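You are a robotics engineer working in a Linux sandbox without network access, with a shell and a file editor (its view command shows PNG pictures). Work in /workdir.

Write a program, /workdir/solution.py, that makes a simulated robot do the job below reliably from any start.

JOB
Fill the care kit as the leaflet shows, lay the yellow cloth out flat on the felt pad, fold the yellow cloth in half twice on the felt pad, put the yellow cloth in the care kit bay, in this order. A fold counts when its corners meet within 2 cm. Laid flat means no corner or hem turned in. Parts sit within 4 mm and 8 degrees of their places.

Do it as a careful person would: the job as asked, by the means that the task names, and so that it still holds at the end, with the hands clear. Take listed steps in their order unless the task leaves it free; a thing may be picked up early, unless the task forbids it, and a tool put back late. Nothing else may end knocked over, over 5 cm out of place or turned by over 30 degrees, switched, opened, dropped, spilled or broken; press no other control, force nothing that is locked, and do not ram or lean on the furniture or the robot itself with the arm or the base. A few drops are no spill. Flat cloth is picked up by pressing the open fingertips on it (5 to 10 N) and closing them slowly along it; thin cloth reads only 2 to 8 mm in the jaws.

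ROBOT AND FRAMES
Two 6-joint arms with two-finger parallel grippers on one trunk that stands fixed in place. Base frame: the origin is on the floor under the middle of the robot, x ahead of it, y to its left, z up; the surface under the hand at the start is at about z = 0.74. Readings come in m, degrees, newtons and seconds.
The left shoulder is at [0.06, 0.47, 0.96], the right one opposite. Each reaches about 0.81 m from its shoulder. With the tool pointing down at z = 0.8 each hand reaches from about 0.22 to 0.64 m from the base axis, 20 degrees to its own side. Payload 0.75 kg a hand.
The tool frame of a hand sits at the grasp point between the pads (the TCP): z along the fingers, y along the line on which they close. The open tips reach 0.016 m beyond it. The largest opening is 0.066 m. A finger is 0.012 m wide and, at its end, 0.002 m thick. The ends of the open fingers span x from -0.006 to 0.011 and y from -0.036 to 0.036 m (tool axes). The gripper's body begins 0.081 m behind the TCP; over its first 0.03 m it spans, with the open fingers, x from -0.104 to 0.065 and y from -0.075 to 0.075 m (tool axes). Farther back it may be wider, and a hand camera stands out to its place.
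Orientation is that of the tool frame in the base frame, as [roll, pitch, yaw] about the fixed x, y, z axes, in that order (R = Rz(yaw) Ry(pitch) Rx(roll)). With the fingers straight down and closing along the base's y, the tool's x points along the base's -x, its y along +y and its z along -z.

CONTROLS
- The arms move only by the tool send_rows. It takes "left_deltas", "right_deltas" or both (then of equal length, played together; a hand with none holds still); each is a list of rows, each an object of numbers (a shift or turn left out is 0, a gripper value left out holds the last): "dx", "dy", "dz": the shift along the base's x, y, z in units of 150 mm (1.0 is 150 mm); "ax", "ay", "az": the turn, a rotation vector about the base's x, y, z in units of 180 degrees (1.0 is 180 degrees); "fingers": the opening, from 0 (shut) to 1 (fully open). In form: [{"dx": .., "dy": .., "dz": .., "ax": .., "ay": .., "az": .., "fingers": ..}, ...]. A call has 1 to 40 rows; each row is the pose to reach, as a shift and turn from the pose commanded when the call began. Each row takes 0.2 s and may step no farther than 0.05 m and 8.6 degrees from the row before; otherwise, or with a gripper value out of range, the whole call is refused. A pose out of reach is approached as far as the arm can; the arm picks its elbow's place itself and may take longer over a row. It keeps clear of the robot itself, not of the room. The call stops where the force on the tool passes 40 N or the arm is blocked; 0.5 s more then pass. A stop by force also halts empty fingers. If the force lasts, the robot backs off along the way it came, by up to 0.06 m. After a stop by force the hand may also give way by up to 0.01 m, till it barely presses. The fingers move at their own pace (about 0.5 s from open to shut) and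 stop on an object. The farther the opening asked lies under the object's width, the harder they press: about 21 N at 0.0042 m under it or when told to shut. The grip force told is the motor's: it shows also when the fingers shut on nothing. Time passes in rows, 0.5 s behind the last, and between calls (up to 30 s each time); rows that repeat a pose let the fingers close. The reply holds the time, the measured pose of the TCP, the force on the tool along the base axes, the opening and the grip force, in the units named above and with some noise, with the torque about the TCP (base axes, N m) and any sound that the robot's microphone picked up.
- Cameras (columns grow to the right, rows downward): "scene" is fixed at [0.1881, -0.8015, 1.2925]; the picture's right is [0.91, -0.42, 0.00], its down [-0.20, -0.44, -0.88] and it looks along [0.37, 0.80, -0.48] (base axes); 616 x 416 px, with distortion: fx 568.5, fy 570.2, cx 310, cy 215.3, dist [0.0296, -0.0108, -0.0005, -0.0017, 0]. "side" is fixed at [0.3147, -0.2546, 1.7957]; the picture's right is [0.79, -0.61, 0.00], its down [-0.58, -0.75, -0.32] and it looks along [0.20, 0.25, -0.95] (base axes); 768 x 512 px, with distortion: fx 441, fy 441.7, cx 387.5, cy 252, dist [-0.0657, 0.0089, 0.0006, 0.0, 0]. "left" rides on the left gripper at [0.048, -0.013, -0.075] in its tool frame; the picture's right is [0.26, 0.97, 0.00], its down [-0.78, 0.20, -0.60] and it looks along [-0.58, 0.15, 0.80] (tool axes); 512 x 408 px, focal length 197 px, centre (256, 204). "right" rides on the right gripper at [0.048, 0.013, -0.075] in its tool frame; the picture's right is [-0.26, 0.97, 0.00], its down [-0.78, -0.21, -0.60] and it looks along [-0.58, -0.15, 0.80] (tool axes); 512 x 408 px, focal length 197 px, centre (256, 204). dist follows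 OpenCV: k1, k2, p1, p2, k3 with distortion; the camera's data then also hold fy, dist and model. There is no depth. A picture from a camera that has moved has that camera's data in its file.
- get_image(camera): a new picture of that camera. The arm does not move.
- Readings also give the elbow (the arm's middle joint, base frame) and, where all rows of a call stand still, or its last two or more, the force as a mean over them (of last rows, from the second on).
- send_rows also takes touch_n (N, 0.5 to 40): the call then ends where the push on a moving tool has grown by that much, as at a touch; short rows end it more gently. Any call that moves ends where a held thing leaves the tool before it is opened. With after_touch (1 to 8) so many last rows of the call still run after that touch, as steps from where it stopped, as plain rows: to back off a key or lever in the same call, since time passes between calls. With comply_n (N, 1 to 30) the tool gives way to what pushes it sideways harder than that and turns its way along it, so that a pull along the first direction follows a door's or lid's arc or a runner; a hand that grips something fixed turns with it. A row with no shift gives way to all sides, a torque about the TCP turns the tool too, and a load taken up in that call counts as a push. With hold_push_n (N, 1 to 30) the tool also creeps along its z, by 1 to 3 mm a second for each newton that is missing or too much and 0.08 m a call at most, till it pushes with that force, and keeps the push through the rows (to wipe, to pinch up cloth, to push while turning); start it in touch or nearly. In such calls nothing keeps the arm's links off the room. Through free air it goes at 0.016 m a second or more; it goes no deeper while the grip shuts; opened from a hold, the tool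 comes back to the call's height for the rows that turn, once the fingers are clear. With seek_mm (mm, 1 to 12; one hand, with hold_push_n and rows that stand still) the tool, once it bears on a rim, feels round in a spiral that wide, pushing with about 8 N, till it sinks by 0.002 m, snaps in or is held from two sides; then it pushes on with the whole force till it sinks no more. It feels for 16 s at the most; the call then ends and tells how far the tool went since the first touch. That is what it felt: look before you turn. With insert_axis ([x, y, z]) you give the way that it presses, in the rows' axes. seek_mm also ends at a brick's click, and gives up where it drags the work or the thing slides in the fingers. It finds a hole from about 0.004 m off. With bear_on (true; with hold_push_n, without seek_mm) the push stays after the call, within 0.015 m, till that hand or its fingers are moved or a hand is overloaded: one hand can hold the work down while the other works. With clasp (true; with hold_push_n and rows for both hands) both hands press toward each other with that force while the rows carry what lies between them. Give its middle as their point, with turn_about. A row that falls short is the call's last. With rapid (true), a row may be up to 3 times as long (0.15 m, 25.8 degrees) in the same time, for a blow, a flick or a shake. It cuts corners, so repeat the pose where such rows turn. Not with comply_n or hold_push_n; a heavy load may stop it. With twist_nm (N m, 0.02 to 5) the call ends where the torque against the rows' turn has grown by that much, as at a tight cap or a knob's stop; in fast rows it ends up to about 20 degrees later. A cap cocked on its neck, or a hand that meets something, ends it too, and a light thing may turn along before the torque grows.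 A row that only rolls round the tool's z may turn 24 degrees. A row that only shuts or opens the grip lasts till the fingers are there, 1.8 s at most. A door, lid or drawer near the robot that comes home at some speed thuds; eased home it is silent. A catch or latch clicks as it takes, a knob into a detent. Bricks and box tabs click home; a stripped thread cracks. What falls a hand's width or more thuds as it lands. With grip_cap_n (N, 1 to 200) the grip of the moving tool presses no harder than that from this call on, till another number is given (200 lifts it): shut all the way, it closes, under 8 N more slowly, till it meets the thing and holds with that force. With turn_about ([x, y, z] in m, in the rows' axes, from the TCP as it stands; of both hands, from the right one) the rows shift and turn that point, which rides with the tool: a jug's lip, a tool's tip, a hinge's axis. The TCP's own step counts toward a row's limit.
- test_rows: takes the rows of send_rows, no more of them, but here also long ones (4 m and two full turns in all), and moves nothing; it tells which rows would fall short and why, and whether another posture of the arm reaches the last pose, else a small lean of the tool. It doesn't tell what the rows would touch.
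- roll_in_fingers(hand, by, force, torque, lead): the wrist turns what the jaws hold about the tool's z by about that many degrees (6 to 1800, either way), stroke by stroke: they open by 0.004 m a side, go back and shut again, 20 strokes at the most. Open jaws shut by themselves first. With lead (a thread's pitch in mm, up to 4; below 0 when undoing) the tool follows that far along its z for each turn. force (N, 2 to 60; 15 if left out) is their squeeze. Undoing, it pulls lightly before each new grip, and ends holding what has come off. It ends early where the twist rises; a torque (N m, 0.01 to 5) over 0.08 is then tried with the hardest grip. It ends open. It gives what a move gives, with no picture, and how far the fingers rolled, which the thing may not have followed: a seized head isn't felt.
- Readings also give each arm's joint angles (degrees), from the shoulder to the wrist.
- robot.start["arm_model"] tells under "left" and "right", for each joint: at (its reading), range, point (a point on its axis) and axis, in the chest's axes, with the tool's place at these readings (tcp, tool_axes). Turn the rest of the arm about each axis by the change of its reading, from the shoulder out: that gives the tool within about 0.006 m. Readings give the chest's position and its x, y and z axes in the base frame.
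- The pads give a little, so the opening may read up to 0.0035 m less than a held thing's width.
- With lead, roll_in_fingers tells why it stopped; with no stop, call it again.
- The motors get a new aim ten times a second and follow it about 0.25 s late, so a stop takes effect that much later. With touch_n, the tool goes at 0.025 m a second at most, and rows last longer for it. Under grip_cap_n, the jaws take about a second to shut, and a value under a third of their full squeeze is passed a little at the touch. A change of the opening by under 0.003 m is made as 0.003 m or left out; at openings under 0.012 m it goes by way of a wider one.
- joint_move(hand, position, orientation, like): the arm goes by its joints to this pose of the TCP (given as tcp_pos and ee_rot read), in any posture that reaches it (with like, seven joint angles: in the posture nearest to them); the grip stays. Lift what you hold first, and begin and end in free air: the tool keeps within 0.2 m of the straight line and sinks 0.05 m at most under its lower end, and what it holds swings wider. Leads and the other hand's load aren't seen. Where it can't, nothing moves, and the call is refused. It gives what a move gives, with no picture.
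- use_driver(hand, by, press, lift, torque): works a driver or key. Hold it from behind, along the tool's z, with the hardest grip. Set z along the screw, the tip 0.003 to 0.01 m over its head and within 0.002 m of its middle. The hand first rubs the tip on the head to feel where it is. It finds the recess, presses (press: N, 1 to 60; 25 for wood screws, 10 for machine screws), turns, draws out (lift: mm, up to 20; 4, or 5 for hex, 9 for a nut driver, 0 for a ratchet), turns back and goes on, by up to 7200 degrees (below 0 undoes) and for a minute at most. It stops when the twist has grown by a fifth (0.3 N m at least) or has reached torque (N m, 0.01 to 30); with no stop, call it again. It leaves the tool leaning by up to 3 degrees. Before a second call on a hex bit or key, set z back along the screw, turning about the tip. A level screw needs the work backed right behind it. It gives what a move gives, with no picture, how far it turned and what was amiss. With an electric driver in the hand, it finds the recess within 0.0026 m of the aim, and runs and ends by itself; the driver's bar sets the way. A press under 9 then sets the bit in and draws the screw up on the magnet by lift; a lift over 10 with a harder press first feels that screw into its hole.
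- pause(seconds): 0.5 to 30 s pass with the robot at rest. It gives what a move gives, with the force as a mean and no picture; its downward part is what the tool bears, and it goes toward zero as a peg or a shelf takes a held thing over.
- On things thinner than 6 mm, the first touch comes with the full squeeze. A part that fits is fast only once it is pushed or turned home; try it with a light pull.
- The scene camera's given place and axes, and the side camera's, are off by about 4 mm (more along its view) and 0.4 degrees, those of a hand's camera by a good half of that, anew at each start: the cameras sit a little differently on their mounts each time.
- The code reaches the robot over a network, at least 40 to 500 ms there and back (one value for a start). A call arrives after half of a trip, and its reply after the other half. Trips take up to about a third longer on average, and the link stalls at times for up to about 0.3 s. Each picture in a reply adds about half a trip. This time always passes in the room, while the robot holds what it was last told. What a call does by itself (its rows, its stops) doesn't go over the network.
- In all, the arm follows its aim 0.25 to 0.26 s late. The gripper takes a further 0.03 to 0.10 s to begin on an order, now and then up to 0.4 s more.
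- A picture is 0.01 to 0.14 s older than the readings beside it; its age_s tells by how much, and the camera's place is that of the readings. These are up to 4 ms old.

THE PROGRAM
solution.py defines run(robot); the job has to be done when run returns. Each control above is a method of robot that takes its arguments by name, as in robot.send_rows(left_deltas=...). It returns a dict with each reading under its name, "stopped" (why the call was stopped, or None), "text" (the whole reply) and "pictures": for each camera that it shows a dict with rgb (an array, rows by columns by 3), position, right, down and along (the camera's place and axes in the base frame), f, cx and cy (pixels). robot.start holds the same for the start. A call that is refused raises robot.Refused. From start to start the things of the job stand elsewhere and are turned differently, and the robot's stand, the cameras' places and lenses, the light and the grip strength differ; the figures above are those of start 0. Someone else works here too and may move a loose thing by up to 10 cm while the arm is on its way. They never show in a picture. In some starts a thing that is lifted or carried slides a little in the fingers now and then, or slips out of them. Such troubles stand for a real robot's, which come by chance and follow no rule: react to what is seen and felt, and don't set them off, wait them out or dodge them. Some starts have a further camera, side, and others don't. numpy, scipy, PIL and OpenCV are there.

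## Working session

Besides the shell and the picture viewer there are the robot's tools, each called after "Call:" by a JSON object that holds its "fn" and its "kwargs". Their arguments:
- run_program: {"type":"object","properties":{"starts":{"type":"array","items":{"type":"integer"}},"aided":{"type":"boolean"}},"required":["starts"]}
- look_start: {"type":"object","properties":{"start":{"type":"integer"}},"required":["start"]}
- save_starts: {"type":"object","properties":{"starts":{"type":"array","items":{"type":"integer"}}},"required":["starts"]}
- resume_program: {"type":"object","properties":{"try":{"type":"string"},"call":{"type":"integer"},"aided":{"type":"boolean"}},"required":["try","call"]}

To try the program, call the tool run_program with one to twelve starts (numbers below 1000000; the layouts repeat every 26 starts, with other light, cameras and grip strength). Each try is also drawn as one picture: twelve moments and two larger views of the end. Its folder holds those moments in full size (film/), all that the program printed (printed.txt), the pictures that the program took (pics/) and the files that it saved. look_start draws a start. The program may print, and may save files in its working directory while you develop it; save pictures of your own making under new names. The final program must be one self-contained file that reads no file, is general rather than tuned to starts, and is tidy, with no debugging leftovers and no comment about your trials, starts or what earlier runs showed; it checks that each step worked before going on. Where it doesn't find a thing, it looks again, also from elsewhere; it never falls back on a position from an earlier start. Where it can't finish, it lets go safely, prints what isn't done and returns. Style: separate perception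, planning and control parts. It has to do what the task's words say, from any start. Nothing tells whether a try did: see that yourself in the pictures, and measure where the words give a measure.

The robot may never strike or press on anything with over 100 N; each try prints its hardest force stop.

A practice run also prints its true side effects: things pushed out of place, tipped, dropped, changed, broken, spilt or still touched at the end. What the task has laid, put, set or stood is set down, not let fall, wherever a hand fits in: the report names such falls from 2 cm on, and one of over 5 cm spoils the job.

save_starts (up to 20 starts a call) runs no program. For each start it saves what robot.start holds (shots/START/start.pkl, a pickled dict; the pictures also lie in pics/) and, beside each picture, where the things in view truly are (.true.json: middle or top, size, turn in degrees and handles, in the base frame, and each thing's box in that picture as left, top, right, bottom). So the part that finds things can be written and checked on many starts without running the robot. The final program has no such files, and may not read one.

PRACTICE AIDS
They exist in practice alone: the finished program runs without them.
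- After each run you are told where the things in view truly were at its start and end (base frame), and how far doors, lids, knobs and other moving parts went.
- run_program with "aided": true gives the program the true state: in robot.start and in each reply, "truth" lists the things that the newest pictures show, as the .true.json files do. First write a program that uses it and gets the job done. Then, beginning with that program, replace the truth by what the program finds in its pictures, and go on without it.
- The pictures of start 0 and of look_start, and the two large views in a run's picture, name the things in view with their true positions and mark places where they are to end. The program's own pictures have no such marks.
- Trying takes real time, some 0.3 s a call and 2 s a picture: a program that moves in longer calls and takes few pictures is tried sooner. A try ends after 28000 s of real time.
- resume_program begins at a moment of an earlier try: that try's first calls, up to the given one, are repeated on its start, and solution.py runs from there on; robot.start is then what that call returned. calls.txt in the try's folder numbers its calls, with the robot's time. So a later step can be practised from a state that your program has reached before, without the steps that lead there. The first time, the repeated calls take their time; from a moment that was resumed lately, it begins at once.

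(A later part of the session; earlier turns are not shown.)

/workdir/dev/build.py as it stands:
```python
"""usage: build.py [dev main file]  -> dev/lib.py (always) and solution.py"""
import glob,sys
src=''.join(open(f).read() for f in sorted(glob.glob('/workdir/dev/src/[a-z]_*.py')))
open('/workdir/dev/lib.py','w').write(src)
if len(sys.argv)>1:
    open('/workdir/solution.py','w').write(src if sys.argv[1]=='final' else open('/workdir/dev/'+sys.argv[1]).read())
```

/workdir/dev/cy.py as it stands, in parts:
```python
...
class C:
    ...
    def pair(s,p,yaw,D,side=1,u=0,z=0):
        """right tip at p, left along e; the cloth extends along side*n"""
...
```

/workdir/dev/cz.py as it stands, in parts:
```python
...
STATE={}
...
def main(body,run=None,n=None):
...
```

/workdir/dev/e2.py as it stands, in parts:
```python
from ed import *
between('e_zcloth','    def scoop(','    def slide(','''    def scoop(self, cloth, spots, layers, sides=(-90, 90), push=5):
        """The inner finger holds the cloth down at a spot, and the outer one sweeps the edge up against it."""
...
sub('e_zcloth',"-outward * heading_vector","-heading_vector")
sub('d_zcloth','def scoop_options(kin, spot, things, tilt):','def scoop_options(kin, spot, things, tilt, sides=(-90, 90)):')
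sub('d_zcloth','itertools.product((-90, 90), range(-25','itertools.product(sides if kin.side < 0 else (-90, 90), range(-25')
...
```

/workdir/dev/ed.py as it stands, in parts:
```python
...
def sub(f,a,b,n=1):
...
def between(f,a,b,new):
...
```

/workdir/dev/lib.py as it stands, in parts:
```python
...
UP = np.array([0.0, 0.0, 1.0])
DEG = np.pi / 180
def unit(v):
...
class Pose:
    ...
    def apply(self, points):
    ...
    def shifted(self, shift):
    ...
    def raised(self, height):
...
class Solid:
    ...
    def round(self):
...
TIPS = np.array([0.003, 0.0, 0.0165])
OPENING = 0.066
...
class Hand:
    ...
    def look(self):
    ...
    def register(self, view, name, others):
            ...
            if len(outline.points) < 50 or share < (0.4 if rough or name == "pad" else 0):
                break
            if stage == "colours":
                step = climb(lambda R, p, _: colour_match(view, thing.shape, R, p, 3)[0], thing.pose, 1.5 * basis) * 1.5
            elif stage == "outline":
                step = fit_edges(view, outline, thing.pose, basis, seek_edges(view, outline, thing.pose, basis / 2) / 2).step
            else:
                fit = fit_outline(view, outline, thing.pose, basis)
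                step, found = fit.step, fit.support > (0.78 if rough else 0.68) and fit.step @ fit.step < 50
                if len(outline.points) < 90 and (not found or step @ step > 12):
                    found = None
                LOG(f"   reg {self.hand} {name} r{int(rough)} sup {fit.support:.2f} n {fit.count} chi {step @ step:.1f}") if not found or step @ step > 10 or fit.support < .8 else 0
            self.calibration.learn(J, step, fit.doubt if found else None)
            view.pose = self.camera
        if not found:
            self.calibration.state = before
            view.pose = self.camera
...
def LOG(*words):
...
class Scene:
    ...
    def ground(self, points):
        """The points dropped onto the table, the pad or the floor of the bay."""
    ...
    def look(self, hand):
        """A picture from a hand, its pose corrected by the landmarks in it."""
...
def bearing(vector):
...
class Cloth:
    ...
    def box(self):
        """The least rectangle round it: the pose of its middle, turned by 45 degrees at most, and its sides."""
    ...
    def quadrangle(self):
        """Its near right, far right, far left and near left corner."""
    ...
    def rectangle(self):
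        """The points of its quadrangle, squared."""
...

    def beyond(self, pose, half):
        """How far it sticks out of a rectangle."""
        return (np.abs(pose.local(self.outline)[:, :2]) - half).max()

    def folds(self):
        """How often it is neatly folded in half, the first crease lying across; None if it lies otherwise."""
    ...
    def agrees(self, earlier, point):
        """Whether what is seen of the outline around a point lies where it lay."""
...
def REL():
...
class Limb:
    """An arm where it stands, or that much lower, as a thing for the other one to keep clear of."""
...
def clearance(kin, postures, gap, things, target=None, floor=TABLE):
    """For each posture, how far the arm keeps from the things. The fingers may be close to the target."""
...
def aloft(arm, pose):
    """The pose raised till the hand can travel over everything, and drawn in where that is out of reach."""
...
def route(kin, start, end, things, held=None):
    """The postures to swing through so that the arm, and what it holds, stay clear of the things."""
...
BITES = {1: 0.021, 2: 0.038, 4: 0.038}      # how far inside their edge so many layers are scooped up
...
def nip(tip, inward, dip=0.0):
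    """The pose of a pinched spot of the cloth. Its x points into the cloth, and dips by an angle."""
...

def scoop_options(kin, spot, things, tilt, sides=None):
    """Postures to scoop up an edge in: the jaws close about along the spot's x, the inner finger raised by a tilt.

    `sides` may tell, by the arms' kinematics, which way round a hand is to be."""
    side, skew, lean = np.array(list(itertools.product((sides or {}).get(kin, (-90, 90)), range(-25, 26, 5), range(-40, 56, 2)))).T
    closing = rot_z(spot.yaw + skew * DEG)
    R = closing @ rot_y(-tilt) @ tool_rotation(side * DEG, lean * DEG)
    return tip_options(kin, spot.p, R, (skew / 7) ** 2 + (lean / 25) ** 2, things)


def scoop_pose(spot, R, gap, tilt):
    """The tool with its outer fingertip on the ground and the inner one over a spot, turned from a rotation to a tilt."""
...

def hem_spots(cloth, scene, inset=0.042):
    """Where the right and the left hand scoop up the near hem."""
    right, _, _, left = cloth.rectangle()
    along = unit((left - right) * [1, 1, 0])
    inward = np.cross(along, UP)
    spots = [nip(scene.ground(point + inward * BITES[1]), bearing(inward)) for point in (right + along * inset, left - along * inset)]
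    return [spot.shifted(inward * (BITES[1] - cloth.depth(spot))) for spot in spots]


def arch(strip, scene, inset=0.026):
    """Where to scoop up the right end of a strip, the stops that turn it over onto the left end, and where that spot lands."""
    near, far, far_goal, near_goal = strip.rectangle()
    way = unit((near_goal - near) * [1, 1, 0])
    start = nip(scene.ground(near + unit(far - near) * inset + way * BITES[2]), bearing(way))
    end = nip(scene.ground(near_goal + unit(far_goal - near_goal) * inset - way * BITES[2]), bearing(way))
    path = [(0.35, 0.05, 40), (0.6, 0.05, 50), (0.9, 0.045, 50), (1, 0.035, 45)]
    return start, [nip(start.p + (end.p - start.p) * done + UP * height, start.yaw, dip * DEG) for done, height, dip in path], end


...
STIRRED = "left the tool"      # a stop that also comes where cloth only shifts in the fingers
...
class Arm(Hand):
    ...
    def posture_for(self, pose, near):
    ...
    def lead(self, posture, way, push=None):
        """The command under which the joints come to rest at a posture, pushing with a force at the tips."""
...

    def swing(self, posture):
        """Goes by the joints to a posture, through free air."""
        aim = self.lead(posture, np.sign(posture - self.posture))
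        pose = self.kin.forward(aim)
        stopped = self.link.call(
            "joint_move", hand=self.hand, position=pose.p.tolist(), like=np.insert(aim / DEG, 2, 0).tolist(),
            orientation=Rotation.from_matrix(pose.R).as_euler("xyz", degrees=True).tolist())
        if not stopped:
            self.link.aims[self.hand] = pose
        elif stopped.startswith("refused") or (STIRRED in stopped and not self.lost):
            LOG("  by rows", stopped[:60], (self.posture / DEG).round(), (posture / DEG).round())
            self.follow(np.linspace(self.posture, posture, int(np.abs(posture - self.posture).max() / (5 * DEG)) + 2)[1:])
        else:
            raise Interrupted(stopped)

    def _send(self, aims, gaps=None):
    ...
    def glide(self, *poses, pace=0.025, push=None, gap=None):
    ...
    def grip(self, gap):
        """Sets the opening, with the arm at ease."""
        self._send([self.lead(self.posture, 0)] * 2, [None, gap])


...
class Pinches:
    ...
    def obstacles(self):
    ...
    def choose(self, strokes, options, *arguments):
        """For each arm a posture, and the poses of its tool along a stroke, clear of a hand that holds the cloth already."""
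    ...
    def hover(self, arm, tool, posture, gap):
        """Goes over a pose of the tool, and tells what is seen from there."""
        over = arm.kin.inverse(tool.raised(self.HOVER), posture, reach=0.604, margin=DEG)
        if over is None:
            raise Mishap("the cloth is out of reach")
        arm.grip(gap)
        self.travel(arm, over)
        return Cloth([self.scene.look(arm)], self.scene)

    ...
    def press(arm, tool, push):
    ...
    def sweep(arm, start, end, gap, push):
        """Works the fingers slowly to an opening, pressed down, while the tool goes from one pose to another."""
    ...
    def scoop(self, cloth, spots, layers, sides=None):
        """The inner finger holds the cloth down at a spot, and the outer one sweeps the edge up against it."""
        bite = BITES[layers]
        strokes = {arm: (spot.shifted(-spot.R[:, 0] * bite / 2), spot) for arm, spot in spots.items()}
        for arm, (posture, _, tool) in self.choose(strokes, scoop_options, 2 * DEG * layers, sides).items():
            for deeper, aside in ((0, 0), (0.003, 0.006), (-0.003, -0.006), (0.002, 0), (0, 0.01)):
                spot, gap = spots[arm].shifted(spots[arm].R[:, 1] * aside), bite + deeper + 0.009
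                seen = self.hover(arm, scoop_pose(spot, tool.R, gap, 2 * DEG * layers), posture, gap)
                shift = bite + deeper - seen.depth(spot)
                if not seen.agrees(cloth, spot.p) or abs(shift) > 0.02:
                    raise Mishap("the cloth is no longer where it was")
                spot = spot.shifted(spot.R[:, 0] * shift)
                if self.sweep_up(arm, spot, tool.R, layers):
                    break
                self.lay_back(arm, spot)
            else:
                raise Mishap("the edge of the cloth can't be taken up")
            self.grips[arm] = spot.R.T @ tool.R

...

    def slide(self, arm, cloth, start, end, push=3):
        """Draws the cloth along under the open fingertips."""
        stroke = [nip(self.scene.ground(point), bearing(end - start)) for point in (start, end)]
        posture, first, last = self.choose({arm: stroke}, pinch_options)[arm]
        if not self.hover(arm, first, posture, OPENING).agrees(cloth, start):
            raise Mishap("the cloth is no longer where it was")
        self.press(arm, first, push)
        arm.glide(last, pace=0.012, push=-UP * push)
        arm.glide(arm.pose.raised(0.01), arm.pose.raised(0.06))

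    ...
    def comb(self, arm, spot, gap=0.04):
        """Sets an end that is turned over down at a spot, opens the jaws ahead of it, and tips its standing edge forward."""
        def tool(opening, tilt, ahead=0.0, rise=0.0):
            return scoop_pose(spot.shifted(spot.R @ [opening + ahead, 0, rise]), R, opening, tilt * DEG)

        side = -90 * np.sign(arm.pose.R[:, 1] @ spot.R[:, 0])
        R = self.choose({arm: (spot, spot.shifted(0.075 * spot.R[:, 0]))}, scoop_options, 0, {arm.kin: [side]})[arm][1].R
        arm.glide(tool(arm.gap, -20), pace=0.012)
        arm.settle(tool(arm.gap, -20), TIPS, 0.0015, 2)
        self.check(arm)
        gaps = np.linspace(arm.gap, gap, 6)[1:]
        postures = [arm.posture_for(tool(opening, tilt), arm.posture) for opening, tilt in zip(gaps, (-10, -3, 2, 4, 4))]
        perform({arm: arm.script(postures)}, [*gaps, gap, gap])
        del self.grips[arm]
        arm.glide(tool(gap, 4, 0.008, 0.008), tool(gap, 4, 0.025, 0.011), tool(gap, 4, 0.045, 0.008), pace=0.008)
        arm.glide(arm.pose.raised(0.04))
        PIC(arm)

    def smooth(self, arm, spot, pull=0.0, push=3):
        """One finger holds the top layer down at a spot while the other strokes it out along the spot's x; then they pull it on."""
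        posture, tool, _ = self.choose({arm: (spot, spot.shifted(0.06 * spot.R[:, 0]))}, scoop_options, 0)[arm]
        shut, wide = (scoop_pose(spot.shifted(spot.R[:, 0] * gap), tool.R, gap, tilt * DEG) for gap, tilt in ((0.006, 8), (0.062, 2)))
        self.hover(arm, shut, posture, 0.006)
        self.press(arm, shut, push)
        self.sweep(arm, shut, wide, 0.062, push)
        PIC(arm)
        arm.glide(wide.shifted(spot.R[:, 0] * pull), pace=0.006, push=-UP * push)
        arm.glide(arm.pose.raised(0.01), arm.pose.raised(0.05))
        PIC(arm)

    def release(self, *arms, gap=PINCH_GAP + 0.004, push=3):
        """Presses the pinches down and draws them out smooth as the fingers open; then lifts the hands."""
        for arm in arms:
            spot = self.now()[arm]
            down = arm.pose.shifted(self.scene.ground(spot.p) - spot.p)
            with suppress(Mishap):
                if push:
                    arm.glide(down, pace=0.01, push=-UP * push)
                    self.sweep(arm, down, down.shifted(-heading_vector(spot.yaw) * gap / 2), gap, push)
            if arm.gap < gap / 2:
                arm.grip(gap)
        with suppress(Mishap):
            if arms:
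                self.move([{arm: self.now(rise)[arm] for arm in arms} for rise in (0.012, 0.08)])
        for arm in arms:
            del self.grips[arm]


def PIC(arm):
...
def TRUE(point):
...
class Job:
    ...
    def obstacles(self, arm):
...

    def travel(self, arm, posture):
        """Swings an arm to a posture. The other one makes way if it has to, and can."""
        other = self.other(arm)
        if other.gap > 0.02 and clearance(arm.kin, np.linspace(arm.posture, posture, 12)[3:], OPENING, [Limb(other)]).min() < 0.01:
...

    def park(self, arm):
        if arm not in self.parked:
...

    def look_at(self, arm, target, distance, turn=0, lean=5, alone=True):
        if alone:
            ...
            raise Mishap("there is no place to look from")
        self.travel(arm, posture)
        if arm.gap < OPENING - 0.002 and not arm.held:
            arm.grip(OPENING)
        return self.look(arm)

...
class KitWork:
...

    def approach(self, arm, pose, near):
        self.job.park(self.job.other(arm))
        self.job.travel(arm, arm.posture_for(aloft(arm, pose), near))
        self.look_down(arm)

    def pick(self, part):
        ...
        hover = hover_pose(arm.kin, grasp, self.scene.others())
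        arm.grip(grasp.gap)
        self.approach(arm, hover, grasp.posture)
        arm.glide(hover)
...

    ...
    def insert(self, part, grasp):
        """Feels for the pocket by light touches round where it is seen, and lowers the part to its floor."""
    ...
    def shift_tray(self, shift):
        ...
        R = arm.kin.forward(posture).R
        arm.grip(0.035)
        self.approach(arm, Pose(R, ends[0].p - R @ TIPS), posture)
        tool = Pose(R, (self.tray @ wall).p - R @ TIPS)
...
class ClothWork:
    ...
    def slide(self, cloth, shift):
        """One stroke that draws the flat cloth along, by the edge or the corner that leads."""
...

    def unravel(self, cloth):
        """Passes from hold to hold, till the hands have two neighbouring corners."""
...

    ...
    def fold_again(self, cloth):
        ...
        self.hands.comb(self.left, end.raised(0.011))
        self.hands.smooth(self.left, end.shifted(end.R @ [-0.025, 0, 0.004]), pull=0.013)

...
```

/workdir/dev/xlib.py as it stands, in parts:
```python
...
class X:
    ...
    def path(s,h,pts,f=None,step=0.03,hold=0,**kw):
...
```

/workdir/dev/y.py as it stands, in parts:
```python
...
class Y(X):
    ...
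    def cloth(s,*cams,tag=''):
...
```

View /workdir/view/a.png

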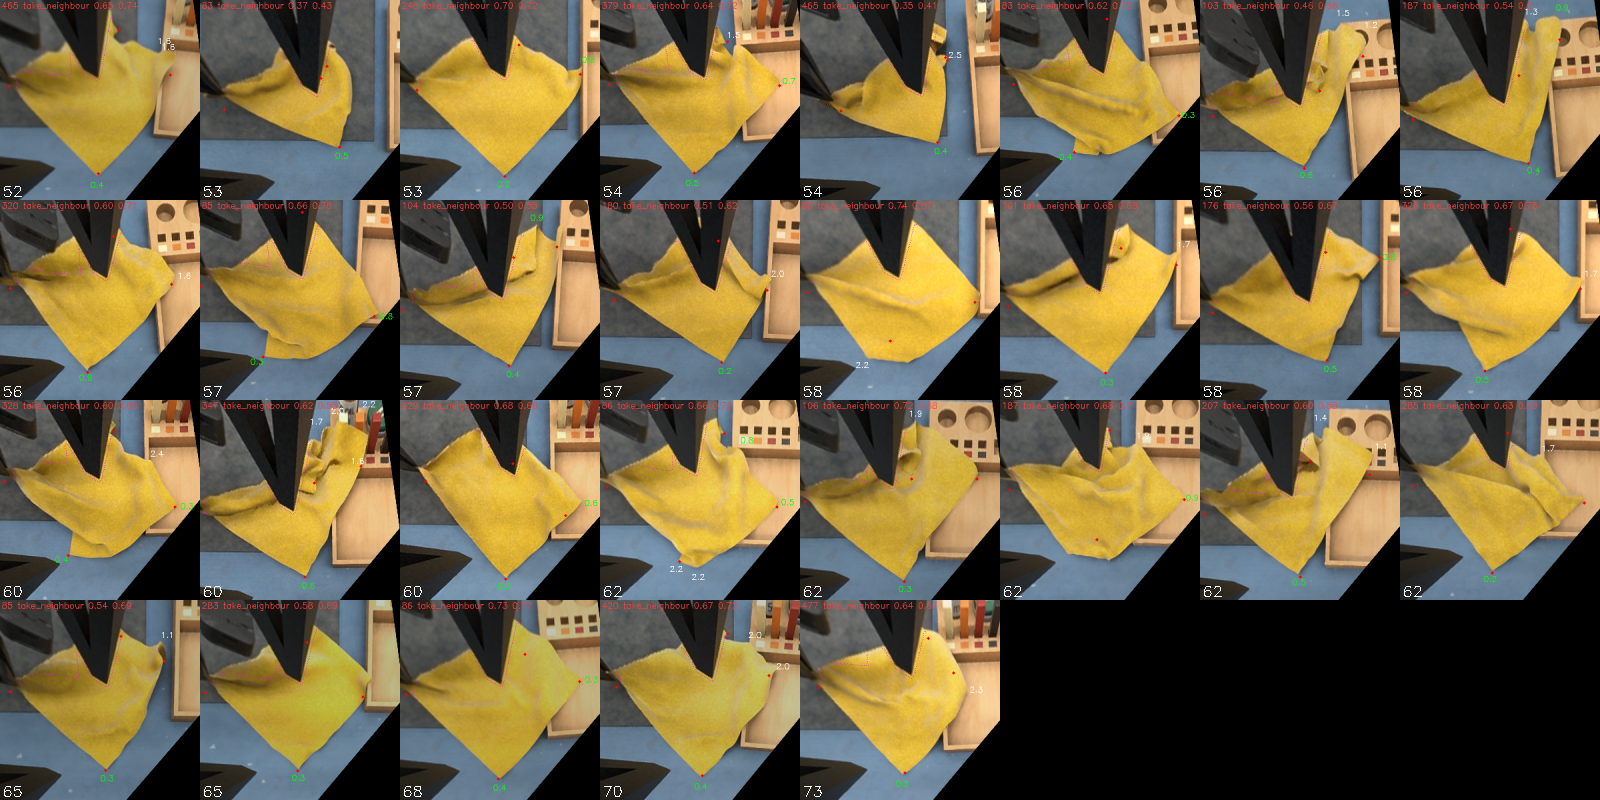

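```bash
cd /workdir/dev; cat ed.py; cat > e.py <<'E'
from ed import *
# ---- arm: easing, retry
sub('e_control','''        elif stopped.startswith("refused") or (STIRRED in stopped and not self.lost):''','''        elif stretched and "force" in stopped and not again:
            self.swing(posture, again=True)
        elif stopped.startswith("refused") or (STIRRED in stopped and not self.lost):''')
sub('e_control','''    def swing(self, posture):
        """Goes by the joints to a posture, through free air."""
''','''    def swing(self, posture, again=False):
        """Goes by the joints to a posture, through free air. In a stretched arm, friction alone may read as a force."""
        stretched = min(self.posture[2], posture[2]) < 50 * DEG
''')
sub('e_control','''        """Sets the opening, with the arm at ease."""
        self._send([self.lead(self.posture, 0)] * 2, [None, gap])''','''        """Eases the arm, and sets the opening unless that is None."""
        self._send([self.lead(self.posture, 0)] * 2, [None, gap])''')
between('f_job','    def travel(self, arm, posture):','    def park(','''    def travel(self, arm, posture, gap=None):
        """Swings an arm to a posture, and sets its opening. The other one makes way if it has to, and can.

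        A waist that has turned inward lags by its backlash till it is eased."""
        other = self.other(arm)
        if other.gap > 0.02 and clearance(arm.kin, np.linspace(arm.posture, posture, 12)[3:], OPENING, [Limb(other)]).min() < 0.01:
            self.park(other)
        self.parked.discard(arm)
        inward = posture[0] > arm.posture[0] + 2 * DEG
        for stop in route(arm.kin, arm.posture, posture, self.obstacles(arm), arm.held):
            arm.swing(stop)
        if inward or (gap is not None and abs(gap - arm.gap) > 0.0015):
            arm.grip(gap)

''')
sub('f_job','''        self.travel(arm, posture)
        if arm.gap < OPENING - 0.002 and not arm.held:
            arm.grip(OPENING)
''','''        self.travel(arm, posture, None if arm.held else OPENING)
''')
sub('f_job','''    def approach(self, arm, pose, near):
        self.job.park(self.job.other(arm))
        self.job.travel(arm, arm.posture_for(aloft(arm, pose), near))''','''    def approach(self, arm, pose, near, gap=None):
        self.job.park(self.job.other(arm))
        self.job.travel(arm, arm.posture_for(aloft(arm, pose), near), gap)''')
sub('f_job','''        arm.grip(grasp.gap)
        self.approach(arm, hover, grasp.posture)''','''        self.approach(arm, hover, grasp.posture, grasp.gap)''')
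sub('f_job','''        arm.grip(0.035)
        self.approach(arm, Pose(R, ends[0].p - R @ TIPS), posture)''','''        self.approach(arm, Pose(R, ends[0].p - R @ TIPS), posture, 0.035)''')
sub('e_zcloth','''        arm.grip(gap)
        self.travel(arm, over)
''','''        self.travel(arm, over, gap)
''')
sub('c_perception','fit.step @ fit.step < 50','fit.step @ fit.step < 30')
sub('d_zcloth','def scoop_options(kin, spot, things, tilt, sides=None):','def scoop_options(kin, spot, things, tilt, sides=None, skews=range(-25, 26, 5)):')
sub('d_zcloth','(sides or {}).get(kin, (-90, 90)), range(-25, 26, 5), range','(sides or {}).get(kin, (-90, 90)), skews, range')
# ---- primitives
sub('e_zcloth','tool(gap, 4, 0.008, 0.008), tool(gap, 4, 0.025, 0.011), tool(gap, 4, 0.045, 0.008)','tool(gap, 4, 0.008, 0.01), tool(gap, 4, 0.025, 0.016), tool(gap, 4, 0.055, 0.01)')
sub('e_zcloth','''    def slide(self, arm, cloth, start, end, push=3):
        """Draws the cloth along under the open fingertips."""''','''    def slide(self, arm, cloth, start, end, gap=OPENING, push=3):
        """Draws the cloth along under the fingertips."""''')
sub('e_zcloth','self.hover(arm, first, posture, OPENING).agrees','self.hover(arm, first, posture, gap).agrees')
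between('e_zcloth','    def smooth(','    def release(','''    def smooth(self, arm, corner, outward, layers=1, pull=np.zeros(3), push=3):
        """One finger holds the top layer down while the other strokes it out to a corner; then both pull it on."""
        spot = nip(self.scene.ground(corner - outward * 0.064) + UP * 0.0013 * (layers - 1), bearing(outward))
        posture, tool, _, _ = self.choose({arm: (spot, spot.shifted(0.06 * outward), spot.shifted(0.03 * outward + pull))}, scoop_options, 0)[arm]
        shut, wide = (scoop_pose(spot.shifted(outward * gap), tool.R, gap, tilt * DEG) for gap, tilt in ((0.006, 8), (0.062, 2)))
        self.hover(arm, shut, posture, 0.006)
        self.press(arm, shut, push)
        self.sweep(arm, shut, wide, 0.062, push)
        PIC(arm)
        if pull.any():
            arm.glide(wide.shifted(pull), pace=0.008, push=-UP * push)
        arm.glide(arm.pose.raised(0.01), arm.pose.raised(0.05))

''')
sub('e_zcloth','''                if not seen.agrees(cloth, spot.p) or abs(shift) > 0.02:
''','''                if not seen.agrees(cloth, spot.p) or abs(shift) > 0.02:
                    LOG("  shift", shift, seen.agrees(cloth, spot.p))
''')
sub('d_zcloth','''unit(far_goal - near_goal) * inset - way * BITES[2]), bearing(way))''','''unit(far_goal - near_goal) * inset - way * (BITES[2] + 0.003)), bearing(way))''')
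sub('d_zcloth','def hem_spots(cloth, scene, inset=0.042):','def hem_spots(cloth, scene, inset=0.028):')
sub('c_sight','''    def beyond(self, pose, half):''','''    def worst_corner(self):
        """Of its quadrangle, the point that lies farthest from its corner of the box, and that corner."""
        pose, sides = self.box()
        goals = pose.apply(np.array([[-1, -1, 0], [1, -1, 0], [1, 1, 0], [-1, 1, 0]]) * np.r_[np.clip(sides, 0.275, 0.28) / 2, 0])
        pairs = [(corner.point * [1, 1, 0], goal * [1, 1, 0]) for corner, goal in zip(self.quadrangle(), goals)]
        return max(pairs, key=lambda pair: np.linalg.norm(pair[0] - pair[1]))

    def beyond(self, pose, half):''')
sub('g_cloth','''    def unravel(self, cloth):''','''    def mend(self, cloth, rub):
        """Strokes the worst corner out to where it belongs. A rub inward, before that, unrolls what is turned under."""
        tip, goal = cloth.worst_corner()
        outward = unit((goal - cloth.middle) * [1, 1, 0])
        LOG("  mend", tip.round(3), (goal - tip).round(3), TRUE(tip))
        if rub:
            start = tip - outward * 0.016
            end = start + unit(tip - goal - outward * 0.01) * min(2 * np.linalg.norm(tip - goal) + 0.015, 0.11)
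            self.hands.slide(self.left, cloth, start, end, gap=0.015)
            tip = self.look(cloth.middle, 0.36).tip(outward).point * [1, 1, 0]
            LOG("  rubbed", (goal - tip).round(3), TRUE(tip), REL())
        self.hands.smooth(self.left, tip, outward, pull=goal - tip)

    def unravel(self, cloth):''')
sub('g_cloth','''        self.hands.smooth(self.left, end.shifted(end.R @ [-0.025, 0, 0.004]), pull=0.013)''','''        corner = cloth.rectangle()[3]
        self.hands.smooth(self.left, corner, unit((corner - end.apply([-0.015, 0, 0])) * [1, 1, 0]), 4)''')
E
PYTHONPATH=. python e.py; cat > m_r.py <<'E'
import sys; sys.path.insert(0,'/workdir/dev')
from cz import *
STATE['real']=900
def body(J,W,r):
    c=W.look(W.around,.4); c.folds()
    for rub in (1,0,1):
        r.tag='mend'; W.mend(c,rub); r.tag='x'
        c=W.look(c.middle,.4); c.folds()
run=main(body,[('113_start65',105),('113_start70',440),('113_start53',103)])
E
python build.py m_r.py; python names.py lib.py
```

```text
"""editing helpers (development only)"""
def sub(f,a,b,n=1):
    f='/workdir/dev/'+(f if '/' in f or f.startswith(('m_','cz')) else 'src/'+f)+('' if f.endswith('.py') else '.py')
    s=open(f).read(); assert a in s,(f,a); open(f,'w').write(s.replace(a,b) if n==0 else s.replace(a,b,n))
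def between(f,a,b,new):
    f='/workdir/dev/src/'+f+'.py'; s=open(f).read(); i=s.index(a); j=len(s) if b is None else s.index(b,i+1); open(f,'w').write(s[:i]+new+s[j:])
unused: ['__matmul__']
unknown attrs: ['Refused', 'get_image', 'start']
```

Call:
{"fn": "resume_program", "kwargs": {"try": "113_start65", "call": 105, "aided": true}}

```text
start 65: the program ran to its end; ended at 227 s after 11 calls; force stops 0; side effects: none; picture: runs/133_start65/film.png
truly, at the start (base frame, m): care kit tray middle [0.561, -0.123, 0.753], turned -91.0 degrees; small oil bottle middle [0.792, -0.271, 0.783], turned -71.0 degrees; beeswax tin middle [0.707, -0.3, 0.752], turned -73.0 degrees; round wax dauber middle [0.603, -0.283, 0.776], turned -112.0 degrees; cork rubbing block middle [0.562, -0.363, 0.756], turned -119.0 degrees; cream filler stick middle [0.415, -0.337, 0.774], turned -74.0 degrees; orange filler stick middle [0.441, -0.277, 0.774], turned -74.0 degrees; red filler stick middle [0.455, -0.325, 0.774], turned -74.0 degrees; black filler stick middle [0.401, -0.289, 0.774], turned -74.0 degrees; yellow cloth middle [0.59, 0.24, 0.763], its own corners [[0.555, 0.229, 0.744], [0.61, 0.159, 0.744], [0.53, 0.21, 0.769], [0.662, 0.332, 0.748]], 20% lying open; felt pad top [0.605, 0.215, 0.743], turned -90.0 degrees; care kit bay top [0.507, -0.122, 0.746], turned -91.0 degrees; orange pocket tape middle [0.298, -1.11, 0.753], turned -90.0 degrees
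truly, at the end (base frame, m): care kit tray middle [0.561, -0.123, 0.753], turned -91.0 degrees; small oil bottle middle [0.792, -0.271, 0.783], turned -71.0 degrees; beeswax tin middle [0.707, -0.3, 0.752], turned -73.0 degrees; round wax dauber middle [0.603, -0.283, 0.776], turned -112.0 degrees; cork rubbing block middle [0.562, -0.363, 0.756], turned -119.0 degrees; cream filler stick middle [0.415, -0.337, 0.774], turned -74.0 degrees; orange filler stick middle [0.441, -0.277, 0.774], turned -74.0 degrees; red filler stick middle [0.455, -0.325, 0.774], turned -74.0 degrees; black filler stick middle [0.401, -0.289, 0.774], turned -74.0 degrees; yellow cloth middle [0.48, 0.15, 0.746], its own corners [[0.602, 0.006, 0.75], [0.612, 0.229, 0.746], [0.358, 0.301, 0.745], [0.34, 0.026, 0.741]], 92% lying open; felt pad top [0.605, 0.215, 0.743], turned -90.0 degrees; care kit bay top [0.507, -0.122, 0.746], turned -91.0 degrees; wax stick block middle [0.428, -0.307, 0.749], turned -74.0 degrees; leaflet middle [0.911, 0.087, 0.873], turned -88.0 degrees
e 48, in run_
    try: body(J,J.W,r)
         ~~~~^^^^^^^^^
  File "solution.py", line 7, in body
    r.tag='mend'; W.mend(c,rub); r.tag='x'
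                  ~~~~~~^^^^^^^
  File "/workdir/dev/lib.py", line 2882, in mend
    self.hands.slide(self.left, cloth, start, end, gap=0.015)
    ~~~~~~~~~~~~~~~~^^^^^^^^^^^^^^^^^^^^^^^^^^^^^^^^^^^^^^^^^
  File "/workdir/dev/lib.py", line 2224, in slide
    raise Mishap("the cloth is no longer where it was")
lib.Mishap: the cloth is no longer where it was

real 14 sim 227.3 calls 116 pics 3
```

```bash
cd /workdir/dev; d=$(ls -d ../runs/* | tail -1); cut -c1-260 $d/log.txt; python shows.py $(basename $d | sed 's/start//') 4 300
```

```text
shape 0.92 [299. 278.] [269, 226, 298, 275] 0.87 [0.6, 0.5, 1.5, 0.5] [[3, -4], [10, -6], [39, -7], [5, -4]] (0.92, [[0, 0, 0], [10, 223, -4], [-244, 295, -5], [-262, 20, -9]], [223, 263, 264, 276, 339, 383])
  mend [0.651 0.222 0.   ] [-0.003  0.054  0.   ] [39, -7, -746]
  choose 6.0 [[25.0, 67.0, 44.0, 37.0, 46.0, -66.0]]
   reg left tray r0 sup 0.66 n 38 chi 1.5
ck 116
1
```

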